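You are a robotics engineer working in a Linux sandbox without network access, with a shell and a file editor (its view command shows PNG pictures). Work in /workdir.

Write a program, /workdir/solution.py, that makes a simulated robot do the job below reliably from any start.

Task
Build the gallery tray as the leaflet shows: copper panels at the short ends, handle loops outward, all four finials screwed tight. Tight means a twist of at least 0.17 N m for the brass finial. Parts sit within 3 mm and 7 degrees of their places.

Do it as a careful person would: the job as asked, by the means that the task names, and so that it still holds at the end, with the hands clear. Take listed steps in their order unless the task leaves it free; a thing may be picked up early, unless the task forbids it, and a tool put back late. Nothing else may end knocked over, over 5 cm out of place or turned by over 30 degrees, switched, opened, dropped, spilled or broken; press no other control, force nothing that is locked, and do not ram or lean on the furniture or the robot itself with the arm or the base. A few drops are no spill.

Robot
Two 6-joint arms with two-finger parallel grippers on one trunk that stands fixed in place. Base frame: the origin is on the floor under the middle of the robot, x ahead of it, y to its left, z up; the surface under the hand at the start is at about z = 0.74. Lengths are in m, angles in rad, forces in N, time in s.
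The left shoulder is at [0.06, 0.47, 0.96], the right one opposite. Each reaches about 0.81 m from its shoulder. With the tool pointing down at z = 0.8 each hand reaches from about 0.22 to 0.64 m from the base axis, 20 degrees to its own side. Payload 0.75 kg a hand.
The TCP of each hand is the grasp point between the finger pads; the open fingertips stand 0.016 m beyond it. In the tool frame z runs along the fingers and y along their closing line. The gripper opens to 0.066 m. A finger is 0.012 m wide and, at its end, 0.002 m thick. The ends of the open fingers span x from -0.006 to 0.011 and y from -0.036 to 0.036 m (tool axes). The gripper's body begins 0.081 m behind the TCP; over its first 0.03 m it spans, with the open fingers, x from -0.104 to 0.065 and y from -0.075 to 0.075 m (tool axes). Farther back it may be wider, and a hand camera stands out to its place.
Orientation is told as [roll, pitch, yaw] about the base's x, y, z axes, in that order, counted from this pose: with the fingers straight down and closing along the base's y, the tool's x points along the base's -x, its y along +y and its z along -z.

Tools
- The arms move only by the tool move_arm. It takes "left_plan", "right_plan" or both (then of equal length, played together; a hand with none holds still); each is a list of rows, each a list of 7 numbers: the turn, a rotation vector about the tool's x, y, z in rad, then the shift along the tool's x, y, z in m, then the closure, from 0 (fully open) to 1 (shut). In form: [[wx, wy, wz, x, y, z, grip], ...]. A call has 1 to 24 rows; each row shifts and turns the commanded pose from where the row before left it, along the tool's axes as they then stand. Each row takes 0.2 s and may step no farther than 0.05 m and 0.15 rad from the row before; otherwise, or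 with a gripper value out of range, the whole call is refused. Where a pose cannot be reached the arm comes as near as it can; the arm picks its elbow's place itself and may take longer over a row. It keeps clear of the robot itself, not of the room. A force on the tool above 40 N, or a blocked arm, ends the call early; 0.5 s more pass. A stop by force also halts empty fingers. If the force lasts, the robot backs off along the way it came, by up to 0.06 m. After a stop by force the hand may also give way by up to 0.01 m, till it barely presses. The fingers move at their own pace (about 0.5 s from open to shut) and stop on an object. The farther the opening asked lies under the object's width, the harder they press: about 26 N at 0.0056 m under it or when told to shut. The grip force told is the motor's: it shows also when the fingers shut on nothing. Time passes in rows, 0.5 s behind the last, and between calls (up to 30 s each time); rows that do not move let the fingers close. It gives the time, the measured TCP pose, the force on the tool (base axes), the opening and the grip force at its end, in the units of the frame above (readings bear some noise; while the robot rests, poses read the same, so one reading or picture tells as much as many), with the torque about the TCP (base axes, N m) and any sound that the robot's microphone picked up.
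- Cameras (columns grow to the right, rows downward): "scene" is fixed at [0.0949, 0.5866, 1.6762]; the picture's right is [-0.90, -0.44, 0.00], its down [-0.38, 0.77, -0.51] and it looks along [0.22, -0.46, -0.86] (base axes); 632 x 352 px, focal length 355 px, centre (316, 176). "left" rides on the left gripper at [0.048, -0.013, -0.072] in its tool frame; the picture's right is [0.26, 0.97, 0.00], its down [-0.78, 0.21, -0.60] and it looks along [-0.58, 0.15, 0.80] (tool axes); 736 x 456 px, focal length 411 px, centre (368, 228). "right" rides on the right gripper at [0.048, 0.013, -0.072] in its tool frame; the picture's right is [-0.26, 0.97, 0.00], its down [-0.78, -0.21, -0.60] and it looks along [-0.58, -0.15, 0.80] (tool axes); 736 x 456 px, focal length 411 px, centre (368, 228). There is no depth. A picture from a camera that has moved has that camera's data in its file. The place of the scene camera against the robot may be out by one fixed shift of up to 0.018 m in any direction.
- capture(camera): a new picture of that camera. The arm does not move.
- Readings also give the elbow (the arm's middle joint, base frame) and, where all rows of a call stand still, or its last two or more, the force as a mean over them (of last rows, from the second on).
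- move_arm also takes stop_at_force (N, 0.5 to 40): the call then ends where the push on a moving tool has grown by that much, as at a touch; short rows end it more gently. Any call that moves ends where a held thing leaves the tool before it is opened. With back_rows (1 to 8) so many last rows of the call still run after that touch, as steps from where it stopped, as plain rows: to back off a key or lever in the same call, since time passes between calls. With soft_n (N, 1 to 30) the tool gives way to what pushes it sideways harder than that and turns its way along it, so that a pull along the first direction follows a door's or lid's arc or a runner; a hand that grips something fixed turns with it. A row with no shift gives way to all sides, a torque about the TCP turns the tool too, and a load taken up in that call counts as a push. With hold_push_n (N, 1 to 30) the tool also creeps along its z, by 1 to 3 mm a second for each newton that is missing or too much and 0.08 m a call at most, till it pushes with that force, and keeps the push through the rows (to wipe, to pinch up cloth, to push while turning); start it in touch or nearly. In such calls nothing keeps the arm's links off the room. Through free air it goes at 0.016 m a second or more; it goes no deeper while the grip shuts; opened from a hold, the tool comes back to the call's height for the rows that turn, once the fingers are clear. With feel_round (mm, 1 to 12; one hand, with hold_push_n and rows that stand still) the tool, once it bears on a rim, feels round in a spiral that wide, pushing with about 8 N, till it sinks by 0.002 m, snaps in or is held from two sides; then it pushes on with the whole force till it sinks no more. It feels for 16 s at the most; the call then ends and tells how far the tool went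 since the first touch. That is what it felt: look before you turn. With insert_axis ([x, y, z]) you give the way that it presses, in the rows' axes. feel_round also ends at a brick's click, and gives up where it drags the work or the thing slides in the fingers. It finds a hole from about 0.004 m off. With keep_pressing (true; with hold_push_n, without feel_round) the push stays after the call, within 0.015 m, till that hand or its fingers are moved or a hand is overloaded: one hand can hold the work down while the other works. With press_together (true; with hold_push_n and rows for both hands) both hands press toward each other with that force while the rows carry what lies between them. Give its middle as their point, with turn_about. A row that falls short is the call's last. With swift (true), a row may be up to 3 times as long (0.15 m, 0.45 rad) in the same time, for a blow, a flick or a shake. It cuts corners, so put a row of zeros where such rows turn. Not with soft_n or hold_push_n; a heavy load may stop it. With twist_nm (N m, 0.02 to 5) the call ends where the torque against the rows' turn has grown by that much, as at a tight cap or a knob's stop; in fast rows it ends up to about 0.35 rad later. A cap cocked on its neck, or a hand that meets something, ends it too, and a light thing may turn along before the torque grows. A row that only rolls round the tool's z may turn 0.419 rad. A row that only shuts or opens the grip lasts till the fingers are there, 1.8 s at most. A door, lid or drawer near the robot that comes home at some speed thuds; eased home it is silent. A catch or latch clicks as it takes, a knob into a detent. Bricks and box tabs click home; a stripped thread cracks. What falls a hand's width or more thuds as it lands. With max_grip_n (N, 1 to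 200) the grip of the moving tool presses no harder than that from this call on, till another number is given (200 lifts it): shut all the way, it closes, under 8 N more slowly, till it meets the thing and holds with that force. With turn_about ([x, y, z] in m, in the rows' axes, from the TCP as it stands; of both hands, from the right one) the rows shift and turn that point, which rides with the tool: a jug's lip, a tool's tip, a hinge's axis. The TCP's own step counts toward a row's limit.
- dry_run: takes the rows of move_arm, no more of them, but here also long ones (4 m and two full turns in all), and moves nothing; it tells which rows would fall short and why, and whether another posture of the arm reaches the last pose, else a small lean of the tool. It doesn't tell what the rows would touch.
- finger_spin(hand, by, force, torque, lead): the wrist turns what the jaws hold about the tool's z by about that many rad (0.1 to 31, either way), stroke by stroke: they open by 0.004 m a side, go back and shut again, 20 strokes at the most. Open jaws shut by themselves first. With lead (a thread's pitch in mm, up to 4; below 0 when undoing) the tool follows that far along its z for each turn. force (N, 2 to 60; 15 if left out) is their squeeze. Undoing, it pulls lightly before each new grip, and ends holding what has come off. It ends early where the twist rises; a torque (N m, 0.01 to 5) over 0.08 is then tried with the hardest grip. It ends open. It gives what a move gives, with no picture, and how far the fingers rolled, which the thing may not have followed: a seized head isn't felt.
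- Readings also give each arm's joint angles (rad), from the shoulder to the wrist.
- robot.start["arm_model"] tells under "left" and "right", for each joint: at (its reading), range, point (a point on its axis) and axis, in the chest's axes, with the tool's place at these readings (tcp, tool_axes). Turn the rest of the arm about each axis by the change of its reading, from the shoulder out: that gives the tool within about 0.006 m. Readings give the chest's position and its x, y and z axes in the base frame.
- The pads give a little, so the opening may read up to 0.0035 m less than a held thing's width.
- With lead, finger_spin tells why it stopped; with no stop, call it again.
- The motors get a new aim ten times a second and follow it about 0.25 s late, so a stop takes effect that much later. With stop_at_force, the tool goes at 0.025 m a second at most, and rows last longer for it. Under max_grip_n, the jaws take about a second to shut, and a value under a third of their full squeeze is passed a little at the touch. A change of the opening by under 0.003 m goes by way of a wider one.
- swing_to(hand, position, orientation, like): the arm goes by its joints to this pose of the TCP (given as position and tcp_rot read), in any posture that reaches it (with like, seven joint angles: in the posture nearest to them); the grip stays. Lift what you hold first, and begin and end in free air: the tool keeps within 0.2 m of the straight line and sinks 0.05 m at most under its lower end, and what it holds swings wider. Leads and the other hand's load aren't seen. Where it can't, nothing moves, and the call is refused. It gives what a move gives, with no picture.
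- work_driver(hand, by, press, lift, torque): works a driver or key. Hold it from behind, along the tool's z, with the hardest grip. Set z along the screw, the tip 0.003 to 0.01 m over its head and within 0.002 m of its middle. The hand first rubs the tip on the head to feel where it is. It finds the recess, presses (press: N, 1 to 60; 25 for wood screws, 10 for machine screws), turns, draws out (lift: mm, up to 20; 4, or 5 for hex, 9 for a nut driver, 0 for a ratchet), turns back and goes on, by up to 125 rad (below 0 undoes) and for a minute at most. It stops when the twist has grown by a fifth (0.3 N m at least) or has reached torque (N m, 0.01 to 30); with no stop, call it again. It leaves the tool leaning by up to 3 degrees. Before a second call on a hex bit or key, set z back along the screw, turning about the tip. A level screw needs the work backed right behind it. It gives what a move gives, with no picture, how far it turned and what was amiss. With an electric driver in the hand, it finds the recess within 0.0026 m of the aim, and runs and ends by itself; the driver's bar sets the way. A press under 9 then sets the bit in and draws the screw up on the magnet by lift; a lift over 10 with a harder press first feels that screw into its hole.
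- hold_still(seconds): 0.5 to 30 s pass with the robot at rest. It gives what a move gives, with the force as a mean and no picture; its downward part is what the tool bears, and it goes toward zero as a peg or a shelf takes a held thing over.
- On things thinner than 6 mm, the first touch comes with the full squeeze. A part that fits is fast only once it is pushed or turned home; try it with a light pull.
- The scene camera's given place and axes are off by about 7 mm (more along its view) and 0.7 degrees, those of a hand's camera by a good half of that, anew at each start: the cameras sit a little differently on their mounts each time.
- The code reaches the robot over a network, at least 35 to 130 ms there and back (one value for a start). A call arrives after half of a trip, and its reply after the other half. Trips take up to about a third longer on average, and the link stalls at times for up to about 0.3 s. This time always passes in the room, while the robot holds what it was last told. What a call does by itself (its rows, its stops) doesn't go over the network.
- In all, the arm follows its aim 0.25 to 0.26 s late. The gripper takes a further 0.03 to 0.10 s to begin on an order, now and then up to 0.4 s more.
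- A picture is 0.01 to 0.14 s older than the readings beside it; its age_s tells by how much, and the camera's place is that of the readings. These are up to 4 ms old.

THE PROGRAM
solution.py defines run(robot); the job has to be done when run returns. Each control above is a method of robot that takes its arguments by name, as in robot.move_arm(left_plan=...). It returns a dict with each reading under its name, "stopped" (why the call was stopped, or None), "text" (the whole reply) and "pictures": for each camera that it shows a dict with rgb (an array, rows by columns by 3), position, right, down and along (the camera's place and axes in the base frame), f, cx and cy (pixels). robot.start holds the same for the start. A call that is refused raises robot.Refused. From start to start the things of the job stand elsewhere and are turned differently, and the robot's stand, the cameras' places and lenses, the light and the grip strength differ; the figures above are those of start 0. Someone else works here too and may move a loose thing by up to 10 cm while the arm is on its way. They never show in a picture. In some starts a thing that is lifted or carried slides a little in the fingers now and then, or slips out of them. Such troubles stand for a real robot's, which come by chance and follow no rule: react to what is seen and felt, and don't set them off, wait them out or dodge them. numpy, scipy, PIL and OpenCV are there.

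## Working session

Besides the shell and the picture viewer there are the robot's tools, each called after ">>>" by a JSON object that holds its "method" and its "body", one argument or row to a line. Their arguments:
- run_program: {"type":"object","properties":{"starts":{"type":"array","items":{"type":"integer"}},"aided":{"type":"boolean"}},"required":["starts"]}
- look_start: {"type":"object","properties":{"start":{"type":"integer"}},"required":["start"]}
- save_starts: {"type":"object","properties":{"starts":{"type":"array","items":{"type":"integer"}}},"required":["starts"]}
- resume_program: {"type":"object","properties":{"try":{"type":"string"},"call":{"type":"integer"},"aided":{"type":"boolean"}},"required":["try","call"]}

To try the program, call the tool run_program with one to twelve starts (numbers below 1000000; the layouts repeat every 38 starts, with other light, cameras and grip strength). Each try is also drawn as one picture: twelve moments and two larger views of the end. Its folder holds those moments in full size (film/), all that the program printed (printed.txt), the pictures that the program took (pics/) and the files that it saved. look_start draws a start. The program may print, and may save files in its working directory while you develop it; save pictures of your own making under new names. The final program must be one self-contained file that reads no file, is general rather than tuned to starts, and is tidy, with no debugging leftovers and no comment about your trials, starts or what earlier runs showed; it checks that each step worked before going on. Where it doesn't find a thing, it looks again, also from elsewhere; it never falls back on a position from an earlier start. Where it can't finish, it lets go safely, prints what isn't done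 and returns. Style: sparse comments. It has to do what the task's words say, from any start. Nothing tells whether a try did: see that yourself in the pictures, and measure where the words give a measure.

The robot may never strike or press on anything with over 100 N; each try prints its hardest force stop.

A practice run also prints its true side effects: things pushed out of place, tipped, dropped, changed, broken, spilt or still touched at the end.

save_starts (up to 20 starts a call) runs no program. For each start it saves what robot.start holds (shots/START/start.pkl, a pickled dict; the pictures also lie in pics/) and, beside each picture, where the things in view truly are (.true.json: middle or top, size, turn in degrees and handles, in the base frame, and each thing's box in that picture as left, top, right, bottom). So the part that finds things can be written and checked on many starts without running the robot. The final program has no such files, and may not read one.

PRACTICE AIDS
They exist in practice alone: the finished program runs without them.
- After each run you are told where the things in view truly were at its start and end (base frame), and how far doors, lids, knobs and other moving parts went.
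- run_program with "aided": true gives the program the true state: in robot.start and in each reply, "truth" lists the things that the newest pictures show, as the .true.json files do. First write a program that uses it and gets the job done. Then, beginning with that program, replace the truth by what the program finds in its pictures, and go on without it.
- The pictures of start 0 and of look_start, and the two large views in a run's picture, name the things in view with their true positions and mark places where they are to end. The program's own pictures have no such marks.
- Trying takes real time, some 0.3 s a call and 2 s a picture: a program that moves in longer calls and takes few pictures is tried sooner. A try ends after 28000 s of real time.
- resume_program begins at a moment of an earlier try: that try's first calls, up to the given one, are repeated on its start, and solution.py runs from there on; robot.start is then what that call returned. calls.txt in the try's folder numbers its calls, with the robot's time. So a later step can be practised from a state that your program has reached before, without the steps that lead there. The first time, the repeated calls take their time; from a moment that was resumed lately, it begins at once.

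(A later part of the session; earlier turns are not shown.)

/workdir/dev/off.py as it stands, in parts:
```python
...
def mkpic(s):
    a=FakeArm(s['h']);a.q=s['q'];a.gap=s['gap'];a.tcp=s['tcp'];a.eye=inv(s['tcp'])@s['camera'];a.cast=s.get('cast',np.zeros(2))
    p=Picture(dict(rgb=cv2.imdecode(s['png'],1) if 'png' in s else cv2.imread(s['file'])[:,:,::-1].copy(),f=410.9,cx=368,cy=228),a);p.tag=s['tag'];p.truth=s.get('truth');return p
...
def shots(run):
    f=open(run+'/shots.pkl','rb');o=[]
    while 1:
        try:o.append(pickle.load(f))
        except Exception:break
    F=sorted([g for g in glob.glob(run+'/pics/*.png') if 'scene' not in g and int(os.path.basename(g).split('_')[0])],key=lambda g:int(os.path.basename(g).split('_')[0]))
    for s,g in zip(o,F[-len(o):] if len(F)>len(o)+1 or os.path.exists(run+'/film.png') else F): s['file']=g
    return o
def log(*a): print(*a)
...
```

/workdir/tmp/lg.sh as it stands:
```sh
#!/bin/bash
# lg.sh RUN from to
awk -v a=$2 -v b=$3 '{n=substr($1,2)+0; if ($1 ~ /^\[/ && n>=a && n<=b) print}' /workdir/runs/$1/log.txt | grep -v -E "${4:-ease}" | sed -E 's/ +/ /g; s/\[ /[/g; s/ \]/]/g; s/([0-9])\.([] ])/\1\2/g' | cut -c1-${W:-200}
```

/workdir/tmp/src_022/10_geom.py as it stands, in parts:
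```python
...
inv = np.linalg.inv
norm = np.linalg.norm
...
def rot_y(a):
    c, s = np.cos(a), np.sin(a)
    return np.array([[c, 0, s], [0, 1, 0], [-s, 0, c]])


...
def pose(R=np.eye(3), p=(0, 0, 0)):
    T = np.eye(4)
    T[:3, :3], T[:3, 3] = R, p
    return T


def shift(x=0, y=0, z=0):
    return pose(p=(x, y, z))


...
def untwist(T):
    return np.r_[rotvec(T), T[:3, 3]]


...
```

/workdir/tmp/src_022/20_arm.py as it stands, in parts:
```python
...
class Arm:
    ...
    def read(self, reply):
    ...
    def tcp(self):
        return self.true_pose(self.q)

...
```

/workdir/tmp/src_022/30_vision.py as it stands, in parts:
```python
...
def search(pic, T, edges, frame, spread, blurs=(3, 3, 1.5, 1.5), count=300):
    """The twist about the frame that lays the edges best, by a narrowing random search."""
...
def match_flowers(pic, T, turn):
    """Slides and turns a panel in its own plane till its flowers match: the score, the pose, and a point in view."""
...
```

View /workdir/runs/022_start119/film.png

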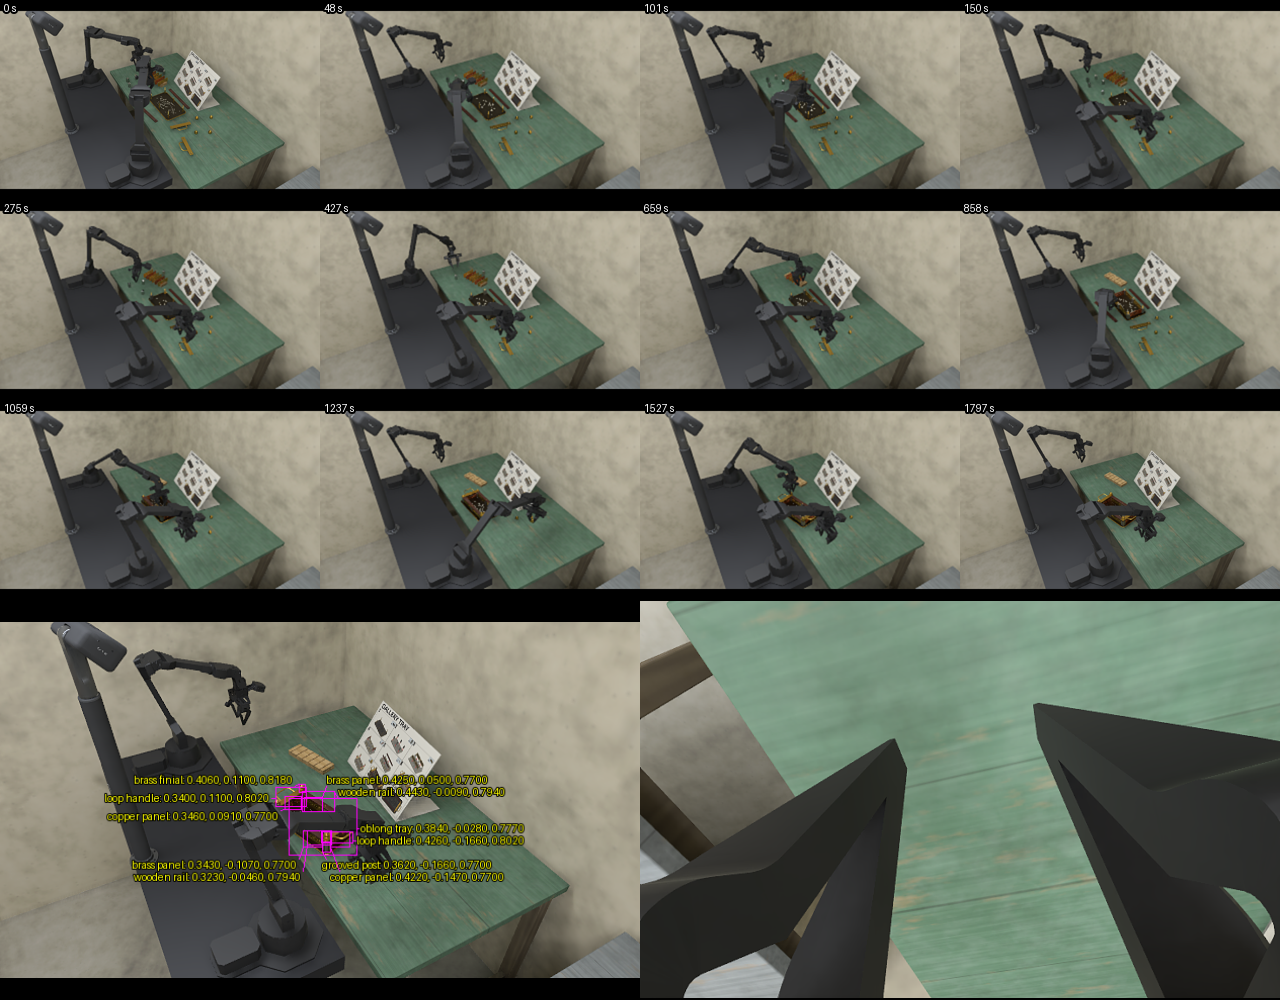

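```bash
cd /workdir && W=150 tmp/lg.sh 022_start119 905 957 'zzz' | cut -c1-150 | tail -62
```

```text
[905 1404s p195] part 65 0.657 0.963 [-0 0 -0 0.2 -0.1 0.2]
[906 1405s p195] ease [-0.3 -0.4 0] [-0.7 -0.6 1.1 -0.6 -2.6 -0.3] [0.2 -2.2 2.5 -0.4 1.2 -0.3]
[907 1407s p195] at grasp [2.3 -2 0.7 0.6 0.6 -0.7] [1.2 -1.5 1.1]
[908 1408s p195] gap 22.7 [8.7 -3.1 -0.9 -1.5 -2.4 -2.5]
[911 1412s p196] load 10 32 0.627 [-0.1 1.4 -0.6 -3.1 0.3 1.2] 8.78
[911 1412s p196] tray 197 0.912 [0 -0 -0.1 0.3 0.1 0.1] [1 0.9 1.3 0.1 0.1 0.2]
[913 1415s p196] ease [0.9 1.6 -2.4] [4.2 1.1 6.4 -2.2 -8.6 3.7] [-1.3 -2.6 0.3 0.4 4.2 -1.6]
[914 1416s p196] ease [-0.7 0.8 -0.7] [1.4 -2.5 7 -2.9 -3.9 -0.8] [-1.8 -1.7 -2.2 1.4 5.5 -1.3]
[915 1416s p197] load 6 25 0.481 [-1.1 3.9 -0.9 -3.2 0.4 1.4] 9.84
[915 1416s p197] tray 136 0.872 [-0 -0.1 -0.5 0.2 -0 0.1] [1 0.9 1.1 0.1 0.1 0.2]
[916 1417s p197] ease [-0.1 0.4 -0.3] [1.4 1.6 -2 -2.6 3.8 -1.6] [-2.3 -2.3 -1.5 2.3 4.2 -0.7]
[917 1421s p197] thread 12 -6.51 [0 -0.3] [1 0.6 5.9]
[917 1421s p197] seated 5.49 [0.1 -0.4] [1 0.6 5.9]
[918 1424s p197] reply move_arm {'stopped': 'stopped in row 7 (left hand): the torque grew by the amount asked; the commanded pose is now the measured
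[918 1424s p197] stroke 1.73 -0.0295 [2.2 -0.9 0.4] 13.2 [6.2 11.3 23.2]
[923 1430s p198] tray 12 0.129 [-0.1 -0 9 -3.4 -7 -0.2] [1 1 4.6 0.5 0.2 0.4]
[923 1430s p198] finial 0.209 [1.9 -1.5 -3.1] 3.35
[924 1432s p198] ease [-14.5 -16.3 6.5] [-35.6 -13.6 2.9 -14.8 7.1 0.8] [12 4.8 -1 5.2 -2.5 -0.3]
[925 1433s p198] ease [-13.2 -18 10.3] [-36.5 -16.5 -5.2 -14.8 10.7 -1.9] [12 10.5 0.8 10.4 -6.2 0.4]
[926 1433s p198] ease [-12.6 -19.2 9.7] [-38.4 -16.9 -2.4 -11.7 0.1 -6.6] [12 12 1.7 12 -6.3 2.7]
[927 1434s p198] ease [-12.6 -19.1 9.7] [-38.3 -17.1 -2 -11.7 0 -2.5] [12 12 2.4 12 -6.3 3.6]
[928 1439s p198] stroke 2.84 0.0287 [1.9 0.2 1.7] 0 [9.1 13.5 18.3]
[930 1442s p198] TROUBLE the left arm fell short
[930 1442s p198] MOVE finial 0.933 left [475.6 134.4 817.1] [475.6 134.4 803.1] t0 x0 w23/37 
[934 1449s p199] tray 137 0.539 [-0.1 -0.1 -38.1 -7.8 -10.1 -0.1] [1 0.9 5.7 0.4 0.7 0.3]
[934 1449s p199] part 47 0.48 0.963 [0 -0 -0 7.6 0.9 0.4]
[937 1453s p199] ease [0.4 0.1 0] [0.6 -0.7 1.3 0 -2.3 -0.2] [-0.2 0.2 -0.4 -0 0.8 0.1]
[938 1454s p199] ease [-0.4 0.1 1.9] [0.2 -4.5 2 -1.3 1.5 -2] [-0.3 1.8 -1.1 0.4 0.3 0.8]
[939 1454s p200] part 36 0.36 0.963 [-0 0 0 -0.2 0.5 0.5]
[940 1455s p200] ease [-1.2 0.4 -1.5] [-0.8 -1.7 8.4 0.1 -4.3 -1.1] [-0 2.4 -4.1 0.4 1.8 1.1]
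[941 1457s p200] at grasp [-0.5 1.4 5.5 0.1 -0.7 -0] [0.5 -0.2 1]
[942 1458s p200] gap 22.7 [-1.5 -1.4 -7.5 -0.6 1.8 -0.5]
[943 1459s p200] TROUBLE the left arm fell short
[943 1459s p200] MOVE finial 0.465 left [493.5 125.4 817.8] [486.2 127.5 802.9] t0 x0 w23/37 
[945 1461s p200] reply swing_to {'stopped': 'stopped (left hand): the arm was blocked; the commanded pose is now the measured one', 'stopped (left han
[946 1463s p200] TROUBLE the left arm fell short
[946 1463s p200] MOVE finial 0.465 left [493.5 125.4 817.8] [486.2 127.5 802.9] t0 x0 w23/37 
[950 1468s p201] load 18 20 0.333 [1.7 13.6 -0.2 -0.6 0.2 0.7] 12.6
[950 1468s p201] tray 16 0.114 [-0.1 -0.1 -2.2 -7.4 -0.1 -0.2] [1 1 3.1 0.2 0.3 0.3]
[951 1471s p201] reply move_arm {'stopped': 'stopped in row 5 (left hand): the arm was blocked; the commanded pose is now the measured one', 'stopped 
[951 1471s p201] TROUBLE stopped in row 5 (left hand): the arm was blocked; the commanded pose is now the measured one
[951 1471s p201] MOVE finial 0.495 left [493.5 125.4 817.8] [486.2 127.5 802.9] t0 x0 w23/37 
[953 1475s p201] TROUBLE the left arm fell short
[953 1475s p201] MOVE finial 0.509 left [493.5 125.4 817.8] [486.2 127.5 802.9] t0 x0 w23/37 
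[954 1477s p201] reply move_arm {'stopped': 'stopped in row 3 (left hand): the arm was blocked; the commanded pose is now the measured one', 'stopped 
[954 1477s p201] TROUBLE stopped in row 3 (left hand): the arm was blocked; the commanded pose is now the measured one
[954 1477s p201] MOVE finial 0.586 left [493.5 125.4 817.8] [486.2 127.5 802.9] t0 x0 w23/37 
[956 1479s p201] TROUBLE the finial is not in the fingers
```

```bash
cd /workdir && cat tmp/cl.py; python3 tmp/cl.py 022_start119 916 931; cat dev/show.py; python3 dev/show.py 022_start119 197 198 199 201
```

```text
exec(open('dev/off.py').read())
C=calls('runs/'+sys.argv[1])
for i in range(int(sys.argv[2]),int(sys.argv[3])+1):
    k,kw,r=C[i];h='left' if 'left_plan' in kw or 'left' in kw.values() else 'right'
    if isinstance(r,dict) and h+'_position' in r:
        a=Arm(FakeRobot(C[0]),h);a.read(r);print(i,k[:5],h[0],len(kw.get(h+'_plan',[])),np.array(r[h+'_position'])*1e3,a.q,a.stretch(a.tcp).round(3),r[h+'_ft_force'],round(a.gap*1e3,1),r.get('heard') or '',(r['stopped'] or '')[:60])
916 move_ l 1 [471.8 141.2 840.3] [-0.67  0.75  1.16 -0.02  1.25 -0.24] 0.537 [1.1, 0.0, 0.7] 21.2  
917 move_ l 18 [472.  140.5 828. ] [-0.67  0.76  1.18 -0.01  1.21 -0.24] 0.534 [1.0, 0.6, 5.9] 21.2  
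918 move_ l 9 [482.4 150.5 826.8] [-0.65  0.76  1.18 -0.    1.2   1.73] 0.534 [2.2, -0.9, 0.4] 13.2  stopped in row 7 (left hand): the torque grew by the amount 
919 move_ l 1 [482.  151.1 826.8] [-0.65  0.76  1.18 -0.    1.2   1.72] 0.534 [-2.6, 1.9, -0.3] 35.7  
920 move_ l 1 [480.6 150.2 836. ] [-0.65  0.75  1.17 -0.01  1.23  1.72] 0.536 [1.7, 0.9, -1.2] 35.7  
921 swing l 0 [481.7 149.2 837.6] [-0.65  0.75  1.16 -0.01  1.23  1.73] 0.537 [1.1, 0.1, -2.0] 35.7  
922 move_ l 13 [461.8 123.2 842.1] [-0.7   0.74  1.17 -0.03  1.23 -2.83] 0.536 [-3.2, -8.8, -3.1] 34.4  
924 move_ l 2 [462.  122.8 842.6] [-0.7   0.76  1.14 -0.03  1.26 -2.87] 0.54 [-11.0, 3.2, 7.5] 34.9  
925 move_ l 1 [463.3 121.1 841.4] [-0.7   0.76  1.13 -0.03  1.25 -2.87] 0.541 [-11.8, 0.4, 15.0] 34.2  
926 move_ l 1 [464.  119.9 840.8] [-0.71  0.76  1.14 -0.02  1.24 -2.88] 0.54 [-8.8, -3.5, 19.3] 34.2  
927 move_ l 1 [464.  120.  840.8] [-0.71  0.76  1.14 -0.02  1.24 -2.87] 0.54 [-10.3, -3.1, 19.1] 34.2  
928 move_ l 15 [485.3 152.7 821.9] [-0.64  0.79  1.14  0.01  1.23  2.84] 0.54 [1.9, 0.2, 1.7] 0.0  
929 move_ l 1 [495.5 169.4 821.8] [-0.61  0.79  1.14  0.01  1.24  2.86] 0.54 [1.7, 5.5, 5.0] 35.1  
930 move_ l 1 [497.5 172.  821.3] [-0.6   0.79  1.14  0.02  1.24  2.86] 0.539 [3.3, -1.5, 2.0] 40.7  
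931 move_ l 4 [478.1 150.9 858.4] [-0.65  0.74  1.11  0.    1.33  2.85] 0.543 [-0.6, 0.3, -1.4] 40.9  
exec(open('dev/off.py').read())
ims=[];sc=float(os.environ.get('SC',1))
for a in sys.argv[1:]:
    if not a.lstrip('-').isdigit(): S=shots(glob.glob('runs/*'+a)[-1]);continue
    s=S[int(a)];p=mkpic(s);im=np.ascontiguousarray(p.rgb[:,:,::-1])
    if s['scene'] and not os.environ.get('RAW'):
        W,P=s['scene'];L=[(TRAY,W,(255,0,255))]+[(SH[n],T,(0,0,255)) for n,T,_ in P]+([(SH[s['held']],p.tcp@s['hold'],(255,255,0))] if s['held'] else []);B=[b for sh,T,_ in L for b in sh.solid(T)]
        for sh,T,c in L:
            e=facing(p,T,sh.edges if c[0]!=255 or sh not in PANELS else np.vstack([sh.edges,sh.flowers]),B);e=e[p.at(p.clear,p.pixels(apply(T,e[:,:3])))];draw(p,T,e[::1 if c[1] else 2],im,c)
    cv2.putText(im,'%s %s %s'%(a,s['tag'],s['h']),(5,450),0,.6,(0,255,255),2);ims.append(cv2.resize(im,None,fx=sc,fy=sc,interpolation=cv2.INTER_AREA if sc<1 else cv2.INTER_CUBIC))
n=max(1,int(2.05/sc));cv2.imwrite('tmp/a.png',vs([hs(ims[i:i+n]) for i in range(0,len(ims),n)]))
```

View /workdir/tmp/a.png

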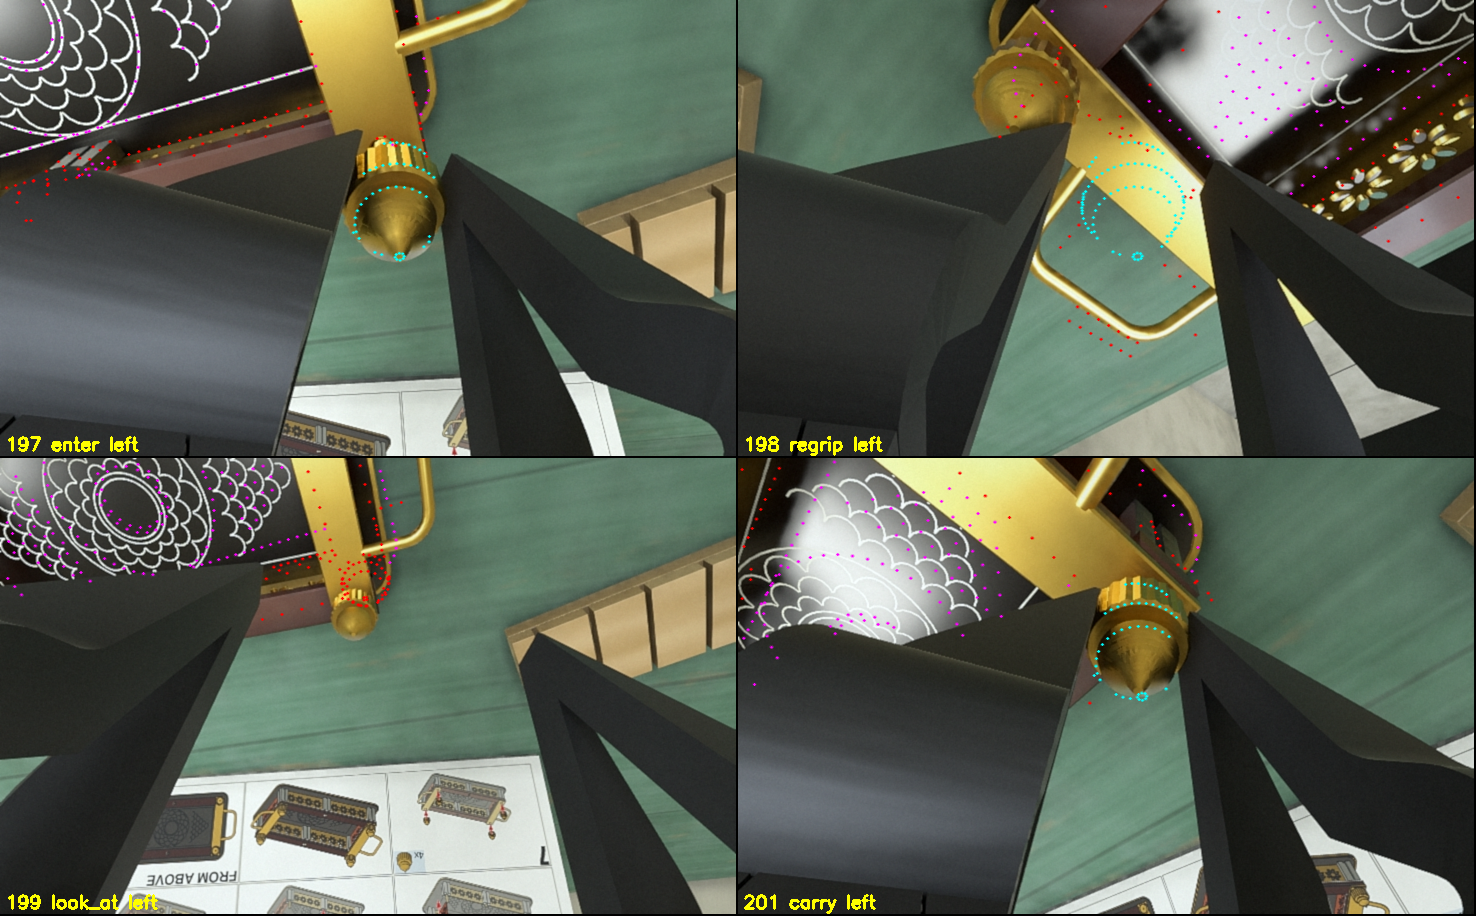

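```bash
cd /workdir && W=130 tmp/lg.sh 022_start139 290 400 'ease|tray|reply' | head -90
```

```text
[290 457s p84] part 72 0.9 0.94 [0 0 2.2 0.8 0 0.1]
[292 460s p84] at grasp [0.2 -0.9 -3.1 -1 0.6 0.5] [0.6 0.5 0.6]
[293 461s p84] gap 2.1 [0.9 2.9 5.2 1.1 -0.3 -1]
[294 461s p85] taken 0.455 [0 0 0 -2 0 2]
[297 467s p86] load 0.632 [-0 0 -0 -0.4 0 1.2]
[300 469s p87] load 0.619 [0 0 0 0 -0 -0.4]
[302 475s p87] thread 40 -5.79 [0.5 -0.8] [-0.3 2.6 5.1]
[303 476s p87] sink 24 27.1 [1.1 -0.2] [-0.1 1.7 4.2]
[304 477s p87] sink 11 21.3 [1.5 -0.1] [-5.5 6.1 15.5]
[308 481s p88] load 0.53 [-0 -300 -0 6.7 0 1.6]
[310 487s p88] thread 40 -8.81 [-0 -0.1] [0.2 -0.2 -0.1]
[311 488s p88] sink 24 25 [-0.1 0.1] [1.4 -0.4 -0.1]
[312 490s p88] sink 11 12.4 [-0.4 -0.1] [0.3 0.8 -0.4]
[313 491s p88] sink -2 0.686 [-0.5 0.2] [-1 1.6 5.3]
[313 491s p88] seated 0.686 [-0.5 0.3] [-1 1.6 5.3]
[314 492s p88] MOVE brass panel 5.28 right [431.8 122.5 769.7] [552.8 -6.3 750.1] t38 x-15 w3/21 
[318 502s p89] part 141 0.792 0.701 [-0 -0 -2.3 -2 1 -0.2]
[323 507s p90] part 74 0.822 0.945 [0 0 0.1 1.1 0.1 0.3]
[325 510s p90] at grasp [5.9 -8.6 -3.5 -4.2 -1.9 -2.4] [-0.2 -0.4 1.2]
[327 512s p90] gap 2.1 [-7.7 11.7 4.8 3 1.3 -0.3]
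[328 512s p91] taken 0.175 [0 -0 0 -10.4 0 -9.2]
[331 517s p92] load 0.349 [0 0 -0 -0.4 -0 1.6]
[334 519s p93] load 0.385 [-0 0 0 -0.4 0 0]
[336 525s p93] thread 40 -7.3 [0.4 -0.8] [-5 -4.5 4]
[337 526s p93] sink 24 29.5 [1.1 -1.1] [-5.3 -5.9 6.2]
[338 527s p93] sink 11 26.7 [4.2 -1.1] [-11.7 -13.7 16.1]
[342 531s p94] load 0.234 [-0 -180 -0 4.7 -0 3.3]
[344 537s p94] thread 40 -8.83 [0.8 -1.9] [-1.1 -1.6 0.5]
[345 538s p94] sink 24 29.6 [1.7 -1.8] [-6.4 -7.7 6.4]
[346 539s p94] sink 11 20.8 [3.5 -0.2] [-0.7 -1.5 5.2]
[350 543s p95] load 0.223 [0 -270 -0 7.1 0 4.7]
[352 549s p95] thread 40 -12.6 [-2.3 -2.1] [-3.5 -2.7 0.3]
[353 550s p95] sink 24 24.4 [0.5 -3.3] [-4 -4 3]
[354 551s p95] sink 11 18.7 [0.8 -3.2] [-7.8 -9.2 9.8]
[358 555s p96] load 0.192 [0 -300 -0 8.2 -0 4.8]
[360 561s p96] thread 40 -9.53 [0.1 -1] [0.8 0.2 -0.1]
[361 562s p96] sink 24 23.4 [-0.5 -0.3] [-1 -0.5 0.3]
[362 563s p96] sink 11 15.5 [0.7 -0.2] [-2.5 -2.9 3.7]
[363 564s p96] sink -2 13.8 [2.9 1.7] [-11.4 -8.8 13.7]
[364 567s p96] TROUBLE the right arm fell short
[364 567s p96] MOVE brass panel 9.08 right [429.6 120.2 769.4] [550.7 -9 749.9] t38 x-15 w3/21 
[365 569s p96] TROUBLE stopped in row 4 (right hand): the arm was blocked; the commanded pose is now the measured one
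[365 569s p96] MOVE brass panel 10.6 right [429.6 120.2 769.4] [425.8 -3.9 749.9] t38 x-15 w3/21 RELAY
[369 575s p97] load 0.257 [0 300 0 -2.9 -0 -17.1]
[372 577s p98] load 0.246 [-0 -45 0 2.5 0 -6.8]
[374 583s p98] thread 40 -11 [-2.2 -1.2] [0.2 -0.9 0.1]
[375 584s p98] sink 24 23.1 [-3.4 0.7] [-0.9 1.2 1.7]
[376 585s p98] sink 11 14.4 [-4 2.7] [-3 -3.3 8.6]
[377 587s p98] sink -2 14.3 [-1.7 4.2] [-9.2 -11.9 21.2]
[381 591s p99] load 0.236 [-0 -300 -0 7.8 0 4.4]
[383 597s p99] thread 40 -9.27 [-1.3 1.2] [1.4 0.3 0.6]
[384 598s p99] sink 24 24.1 [-1.4 0.9] [1.3 0.6 0.8]
[385 599s p99] sink 11 15.7 [-0.6 1.5] [0.1 -2.3 5.7]
[386 601s p99] sink -2 15.7 [3.3 4] [-2.9 -4.2 15.5]
[390 605s p100] load 0.248 [-0 -60 0 3.1 0 -6.8]
[392 610s p100] thread 40 -11.8 [-1.5 -1.6] [0.2 -0.5 1]
[393 611s p100] sink 24 23.2 [-1.1 -1.2] [0.2 -0.7 -0.6]
[394 613s p100] sink 11 15.5 [0.7 -0.6] [-2.2 -2.3 6.5]
[395 614s p100] sink -2 14.3 [3.4 2] [-6.1 -8.3 18.2]
[399 618s p101] load 0.247 [0 300 0 -2.9 0 -17.5]
```

```bash
cd /workdir && SC=0.68 python3 dev/show.py 022_start139 87 88 93 94 95 96 97 99 101; W=130 tmp/lg.sh 022_start139 400 560 'ease|tray|reply|sink|load|thread|part|gap|grasp'
```

```text
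[447 690s p107] TROUBLE the brass panel does not go in
[447 690s p107] MOVE brass panel 8.69 right [427.7 119.3 769.9] [428.9 120 750.3] t38 x-15 w3/21 RELAY
[498 766s p114] TROUBLE the right arm fell short
[498 766s p114] MOVE brass panel 13.5 right [425.4 116.6 769.9] [310 120 740] t38 x-15 w3/21 RELAY
[499 768s p114] TROUBLE stopped in row 3 (right hand): the arm was blocked; the commanded pose is now the measured one
[499 768s p114] MOVE brass panel 13.3 right [425.4 116.6 769.9] [310 150 740] t38 x-15 w3/21 RELAY
[506 781s p115] seated 7.79 [3 3.3] [-2.3 -3.5 7.8]
[507 783s p115] MOVE brass panel 3.32 right [310 150 759.5] [543.4 -15.3 750.3] t45 x15 w3/21 
[519 796s p118] taken 0.573 [0 -0 0 -1.2 0 1.6]
[533 819s p121] seated -0.537 [-0.4 1.6] [-4.1 -3.6 1.4]
[537 824s p122] MOVE brass panel 0.76 left [528.6 376.8 771.4] [541.4 105.6 750] t-20 x0 w3/21 
[549 839s p125] taken 0.54 [-0 0 -0 1.2 -0 2]
[560 857s p127] seated 0.754 [-0.5 -0.1] [-2.6 1.4 4.1]
```

View /workdir/tmp/a.png

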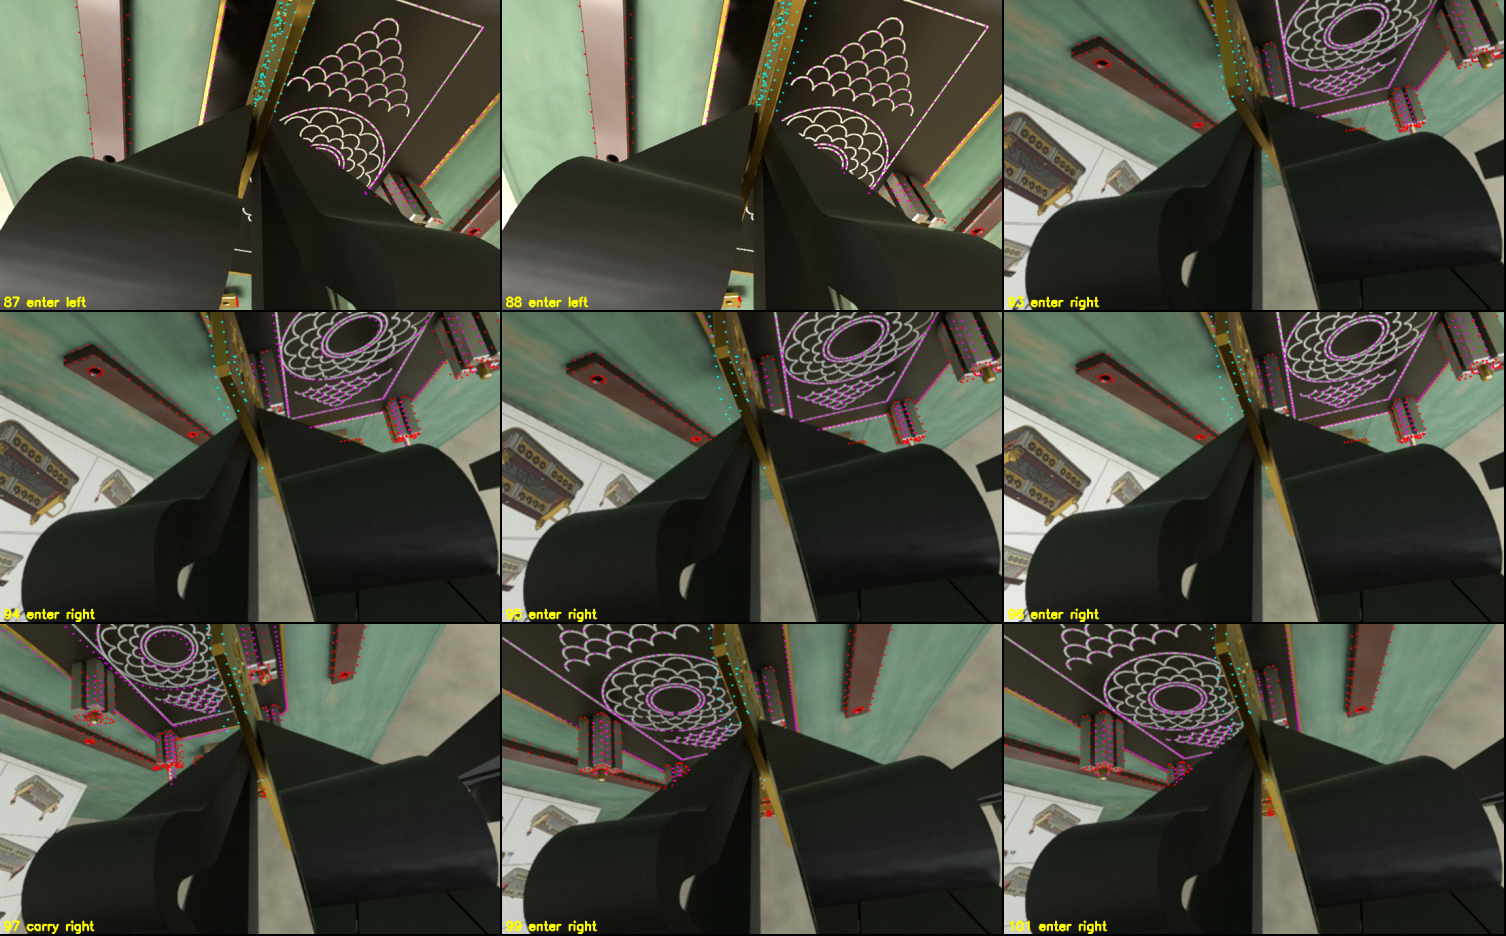

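```bash
cd /workdir && export OMP_NUM_THREADS=1 && cat > tmp/f1.py <<'E'
exec(open('dev/off.py').read())
S=shots('runs/022_start139')
for k in (87,88,93,94,95,96,97,98,99,100,101,105,110,114):
    s=S[k];p=mkpic(s);T=p.tcp@s['hold'];pads=p.tcp@shift(.003,0,.01);R=[];t=time.time()
    for a in np.arange(-.8,.81,.1):
        sc,F,_=match_flowers(p,pads@pose(rot_y(a))@inv(pads)@T,0.05);R.append((sc,untwist(inv(pads)@F@inv(T)@pads)[[1,3,5]]*1e3))
    R2=sorted(R,key=lambda r:-r[0])
    print(k,' '.join('%2d'%(r[0]*100) for r in R),R2[0][1],R2[1][1],round(time.time()-t,1))
E
python3 tmp/f1.py; cat > tmp/f2.py <<'E'
import glob,re,sys
import numpy as np
for run in sorted(glob.glob('runs/02[02]_*')):
    L=open(run+'/log.txt').read().split('\n');o=[];sh=None
    for i,l in enumerate(L):
        w=l.split()
        if len(w)<4: continue
        if w[3]=='MOVE': sh=w[5]=='panel';tl=re.search(r' t(-?\d+)',l)
        if w[3]=='thread' and sh and w[4]=='40':
            f=np.array(list(map(float,l[l.rindex('[')+1:-1].split())));ok=any('seated' in x for x in L[i:i+6])
            o.append('%s%.1f/%.0f'%('' if ok else '*',-float(w[5]),np.linalg.norm(f)))
    print(run[5:],' '.join(o[:12]))
E
python3 tmp/f2.py
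```

```text
87 13 21 33 26 17 23 38 53 61 58 41 26 13 16 12 12 14 [10.   -0.04  0.63] [50.   -0.05  1.26] 0.4
88 13 13 18 35 50 55 51 38 26 14 21 26 22 10 14 14 13 [-305.      0.29   -0.87] [-250.     -0.24    0.41] 0.3
93 19 17 19 19 27 22 21 33 38 36 22 19 18 14 14 15 10 [10.    0.33 -0.1 ] [50.    0.6   1.17] 0.3
94 17 17 18 18 19 25 27 24 22 20 20 17 12 14 15 14 12 [-175.     -0.7    -0.93] [-260.     -1.24   -3.41] 0.3
95 17 19 21 23 30 29 25 20 20 18 18 17 17 17 14 15 14 [-360.     -1.17   -3.01] [-305.     -0.96   -1.45] 0.3
96 20 22 17 26 29 28 17 18 19 17 17 11 16 14 10  9 14 [-405.     -0.64   -2.41] [-350.     -0.55   -0.37] 0.3
97 25 25 32 41 43 38 25 16 16 17 15 11 15 13 15 14 13 [-405.     -0.64   -2.41] [-460.     -0.53   -3.54] 0.3
98 24 25 29 37 37 33 23 24 24 20 20 12 10 12 10  7 12 [-405.     -0.64   -2.41] [-460.     -0.53   -3.54] 0.3
99 24 25 25 36 37 34 22 21 22 19 17 14 12 13 10  8  8 [-405.     -0.15   -2.14] [-460.     -0.14   -3.61] 0.3
100 24 22 31 41 41 36 21 24 24 19 17 14 11 11 11  8 12 [-405.     -0.53   -2.03] [-460.     -0.46   -3.15] 0.3
101 24 23 30 37 37 32 21 22 22 18 18 15 12 13 10  8 10 [-405.     -0.53   -2.03] [-460.     -0.53   -3.54] 0.3
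105 18 24 30 40 40 34 20 22 22 19 18 17 12 14  9  9 12 [-405.     -1.24   -3.08] [-460.     -1.14   -4.65] 0.3
110 20 23 33 45 44 40 26 26 25 24 21 24 11 11 10 10  9 [-460.     -1.09   -6.69] [-405.     -1.01   -5.22] 0.3
114 18 20 37 44 42 38 26 21 21 18 19 25 13 13 10 12 11 [-460.     -1.55   -7.02] [-405.     -1.51   -5.49] 0.3
020_start1001 11.9/1 8.9/1 *-0.2/13 *0.2/14 *0.5/19 *-0.5/15 *0.2/12 *-0.0/18 *0.4/15 *0.3/16
020_start1003 11.6/1 *3.7/3 8.2/1 10.8/1
020_start1007 10.7/1 9.8/1
020_start1009 8.8/2 10.0/1
020_start101 *7.8/5 *9.0/1 *8.5/1 *6.9/4 *8.7/3 *9.7/1 *4.8/6 *8.6/3 9.9/2 10.7/2 10.1/2 11.2/3
020_start107 9.7/2 9.2/1 9.2/0 9.4/1 9.9/2 9.4/1
020_start19 *5.4/9 8.8/1 9.1/1 9.0/1 12.5/3 12.0/4 9.6/1 8.5/2
020_start20 
020_start77 9.3/1 9.2/1 8.6/2 8.6/1 9.8/2 10.0/1 8.1/2 8.4/2 9.9/1 9.6/1
020_start79 
020_start81 
020_start98 
022_start1028 10.1/1 10.2/1
022_start1032 9.6/2 8.6/1 12.0/1 8.9/2 9.6/1 11.0/0 10.3/1 10.0/0 9.4/1 10.1/1 9.9/1
022_start1039 10.3/2 9.5/1 8.6/1
022_start1041 9.1/1 9.8/1 10.8/1 8.2/1 7.9/1 10.5/1
022_start115 10.5/2 9.1/0 8.8/1 8.0/1 7.2/2 9.9/2 9.2/1 8.2/2 9.4/2 9.2/1
022_start117 8.7/1 10.4/1 9.8/1 11.2/2 9.6/1 10.0/1 9.6/2
022_start119 10.4/1 9.8/1 10.6/1 8.1/0 11.6/3 10.3/2 11.1/1 10.1/0
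022_start122 9.2/0 10.1/1 11.6/1 10.0/1 11.3/4 *8.0/4 9.8/1
022_start128 10.6/1 10.7/1 10.8/4 9.9/3 10.0/1 9.8/1 9.6/1 9.1/1
022_start136 10.4/0 11.3/1 10.4/1 9.7/1 10.9/0 10.6/1
022_start139 *5.8/6 8.8/0 *7.3/8 *8.8/2 *12.6/4 *9.5/1 *11.0/1 *9.3/2 *11.8/1 *10.8/1 *10.2/1 *9.8/1
022_start150 8.6/1 9.5/1 9.5/2 10.6/2 10.6/1 9.8/1 10.3/1
```

```bash
cd /workdir && W=150 tmp/lg.sh 022_start1039 330 620 'ease|tray|reply|sink|load|thread|seated|pressed|guess'
```

```text
[335 513s p93] part 135 0.882 0.945 [0 -0 -3.7 0.5 0.2 0.3]
[335 513s p93] MOVE brass panel 0.772 left [485.5 329.2 771.5] [355.5 -64.3 750.3] t20 x0 w3/21 
[338 519s p94] part 85 0.842 0.955 [0 -0 -0.5 -0.3 -0.1 -0]
[343 523s p95] part 68 0.919 0.935 [0 0 0.5 -1.4 -0.1 -0.1]
[345 526s p95] at grasp [-1.9 1.2 -4.7 1.1 0.3 -0.4] [-0.2 0.5 1.1]
[346 527s p95] gap 2.2 [-2.4 0 -1.8 -1.1 -0.3 0.3]
[347 527s p96] taken 0.474 [0 0 0 0.4 0 0.4]
[362 550s p99] part 87 0.935 0.94 [-0 0 -0.2 -0.2 0.1 0]
[362 550s p99] MOVE brass panel 0.461 left [499.4 436.5 771.2] [481 60.4 750.1] t10 x-15 w3/21 
[364 553s p100] part 93 0.75 0.955 [0 0 -1.3 0.5 -0.3 0]
[369 558s p101] part 76 0.874 0.94 [0 -0 -0.4 -0.7 0.2 -0]
[371 561s p101] at grasp [-4.3 3.5 -4.9 0.9 1.1 0.8] [0.2 0.3 1.8]
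[372 562s p101] gap 2.2 [3.8 -0.5 3.1 -0.5 -0.7 -0.9]
[373 562s p102] taken 0.521 [0 -0 -0 0 0 0.4]
[376 567s p102] DEVDROP brass panel [529 292.1 886.3]
[376 567s p102] TROUBLE dev drop
[380 571s p103] INSPECT [540.8 281.7 760]
[387 586s p106] part 52 0.929 0.92 [-0 0 -1.8 -0.1 -0.1 0]
[387 586s p106] found brass panel 50.6 0.768 [435 154.3 758.3] [0.2 6.8 7.3] 
[387 586s p106] MOVE brass panel 1.21 left [435 154.3 758.3] [356 60.9 750.2] t-10 x0 w3/21 
[389 593s p107] part 41 0.277 0.073 [-0.4 -11.3 12.1 -2.4 2.1 1.9]
[391 597s p108] part 98 0.609 0.272 [-0.2 -5.4 5.8 -9.5 -9.5 -9.2]
[391 597s p108] TROUBLE a brass panel is not where it should be
[393 600s p109] INSPECT [435 154.3 760]
[401 619s p112] found brass panel 66.6 0.511 [417 126.4 751.5] [0 10 0] 
[401 619s p112] MOVE brass panel 6.66 left [417 126.4 751.5] [416.9 106.9 751.5] t0 x35 w39/49 EDGE
[403 629s p113] part 82 0.854 0.684 [-0 -1.7 -0 2 1.3 -0.4]
[408 634s p114] part 46 0.708 0.575 [0 0.1 0 0.8 1 0]
[410 636s p114] at grasp [4.8 -2.6 11.6 -2.4 -1.8 -2.2] [-2.8 3.1 5.7]
[412 638s p114] gap 11.2 [-9.7 7.9 3.6 3.3 2.3 2.3]
[412 638s p114] TROUBLE the brass panel is not in the fingers
[416 644s p115] INSPECT [419.7 123.8 760]
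[424 662s p118] found brass panel 131 0.727 [421.1 126.4 748.7] [0 10 0] 
[424 662s p118] MOVE brass panel 26.3 left [421.1 126.4 748.7] SLIDE [0 -0 -10] [-0.8 22 -10.1] [0.2 40 0]
[426 672s p119] part 112 0.8 0.709 [0 3.1 0 5.4 -0.8 -0.3]
[433 681s p119] slid [2 40 0.2] [2.9 -2.6 -1.6]
[437 686s p120] INSPECT [416.4 165.7 760]
[445 706s p123] found brass panel 82.8 0.607 [484.6 53.6 751.5] [0 10 0] 
[445 706s p123] MOVE brass panel 6.73 right [484.6 53.6 751.5] [465.1 53.7 751.4] t30 x-35 w39/49 EDGE
[448 720s p124] part 89 0.712 0.191 [-0 -2.6 -0 0.4 0.7 0.4]
[450 723s p125] part 80 0.519 0.073 [0 -4.7 -0 -0.5 0 -0.1]
[450 723s p125] TROUBLE a brass panel is not where it should be
[452 725s p126] INSPECT [484.9 53.1 760]
[469 769s p132] INSPECT [407.2 143.9 760]
[477 789s p135] found brass panel 64.3 0.488 [417 126.5 751.5] [0 10 0] 
[477 789s p135] MOVE brass panel 6.73 left [417 126.5 751.5] [416.9 107 751.6] t-15 x35 w39/49 EDGE
[479 800s p136] part 72 0.818 0.654 [-0 1.9 0 -3.5 -1 -1.5]
[484 804s p137] part 44 0.667 0.345 [-0 -0.8 0 2 1.3 0.6]
[486 807s p137] at grasp [-1.3 2.4 3.9 -1.3 0.1 0.3] [-5.1 2.9 3.5]
[487 808s p137] gap 13.2 [-3.8 1.1 7.9 2.1 0.2 0.3]
[487 808s p137] TROUBLE the brass panel is not in the fingers
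[491 813s p138] INSPECT [415.4 125.4 760]
[499 832s p141] found brass panel 86.5 0.619 [415.4 127.8 748.7] [0.1 10 0] 
[499 832s p141] MOVE brass panel 26.7 left [415.4 127.8 748.7] SLIDE [-0 -0 -10] [12.7 22 -10.2] [15.4 36.9 0]
[501 839s p142] part 98 0.628 0.63 [-0.1 4.3 0 -0.5 -0.8 -0.3]
[508 848s p142] slid [14.4 37.9 -1.2] [2.8 -3.3 -1.6]
[512 854s p143] INSPECT [430.8 163.4 760]
[520 874s p146] found brass panel 67.3 0.525 [418.4 127.9 751.5] [0 10 0] 
[520 874s p146] MOVE brass panel 6.8 left [418.4 127.9 751.5] [418.3 108.4 751.5] t-15 x35 w39/49 EDGE
[522 880s p147] part 39 0.424 0.769 [-0 1.8 -0 0.4 -0.1 0.2]
[527 885s p148] part 42 0.646 0.23 [0 -1.7 0 0.5 0.9 0.4]
[530 888s p149] part 35 0.389 0.748 [0 -0.3 0 -0.3 0 0]
[532 893s p150] part 119 0.73 0.068 [0 -2.2 0 -0.2 -0.7 -0.2]
[532 893s p150] TROUBLE a brass panel is not where it should be
[534 895s p151] INSPECT [417.5 127.8 760]
[542 914s p154] found brass panel 90 0.627 [484.7 53.8 751.5] [0 10 0] 
[542 914s p154] MOVE brass panel 6.73 right [484.7 53.8 751.5] [465.2 53.8 751.5] t30 x-35 w39/49 EDGE
[545 928s p155] part 87 0.696 0.146 [-0 -2.7 -0 0.5 0.9 0.3]
[547 932s p156] part 84 0.549 0.073 [0 -6.1 -0 0.9 -0 -0.1]
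[547 932s p156] TROUBLE a brass panel is not where it should be
[549 934s p157] INSPECT [484.7 53.4 760]
[558 956s p160] found brass panel 78 0.63 [485.2 59.5 748.8] [0.4 10 0.7] 
[558 956s p160] MOVE brass panel 18.6 left [485.2 59.5 748.8] SLIDE [4.6 2 -8.7] [59.9 15.7 -14.3] [15.9 -36.7 0]
[560 961s p161] part 87 0.837 0.657 [-0.6 -15.7 1.2 8.8 -0.5 -0.6]
[567 973s p161] slid [20.5 -23.5 -3.2] [-6 10.4 1.6]
[571 981s p162] INSPECT [504.3 45.3 760]
[579 998s p165] found brass panel 87.7 0.661 [491 43.4 757.1] [0.3 9.9 1.3] 
[579 998s p165] MOVE brass panel 6.13 left [491 43.4 757.1] [471.8 45.4 759.6] t-30 x35 w39/49 EDGE
[582 1009s p166] part 39 0.424 0.513 [-0.6 -18.1 2.4 1 -0.5 -3.3]
[584 1013s p167] part 128 0.81 0.068 [0.1 2.3 -0.3 -0.1 -0.2 0.8]
[584 1013s p167] TROUBLE a brass panel is not where it should be
[586 1016s p168] INSPECT [490.9 43.3 760]
[594 1033s p171] found brass panel 73.4 0.652 [492.8 36.8 752.6] [0.9 9.9 0.8] 
[594 1033s p171] MOVE brass panel 6.37 right [492.8 36.8 752.6] [473.5 39.5 754.2] t30 x-35 w39/49 EDGE
[597 1045s p172] part 62 0.44 0.068 [-1.7 -18.2 1.6 -7.3 1 -1.4]
[599 1048s p173] part 115 0.723 0 [2 21 -1.8 -5.4 0.4 0.8]
[599 1048s p173] TROUBLE a brass panel is not where it should be
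[601 1051s p174] INSPECT [492.5 36.8 760]
[610 1073s p177] found brass panel 73.9 0.674 [496.2 63.2 750.4] [0 10 0.8] 
[613 1082s p177] END {'brass panel': 2, 'copper panel': 2, 'rail': 2, 'handle': 2, 'finial': 4} 0 (271, 143)
```

```bash
cd /workdir && RAW=1 SC=0.68 python3 dev/show.py 022_start1039 104 105 106 110 111 112 121 122 123;  W=150 tmp/lg.sh 022_start1039 452 470 'ease|tray|reply|sink|load|thread|seated|pressed'
```

```text
[452 725s p126] INSPECT [484.9 53.1 760]
[463 754s p130] guess brass panel 53.5 [478.2 58.3 772.6]
[466 762s p131] guess brass panel 37.9 [492 31.1 769.6]
[469 769s p132] guess brass panel 77 [407.2 143.9 759.5]
[469 769s p132] INSPECT [407.2 143.9 760]
```

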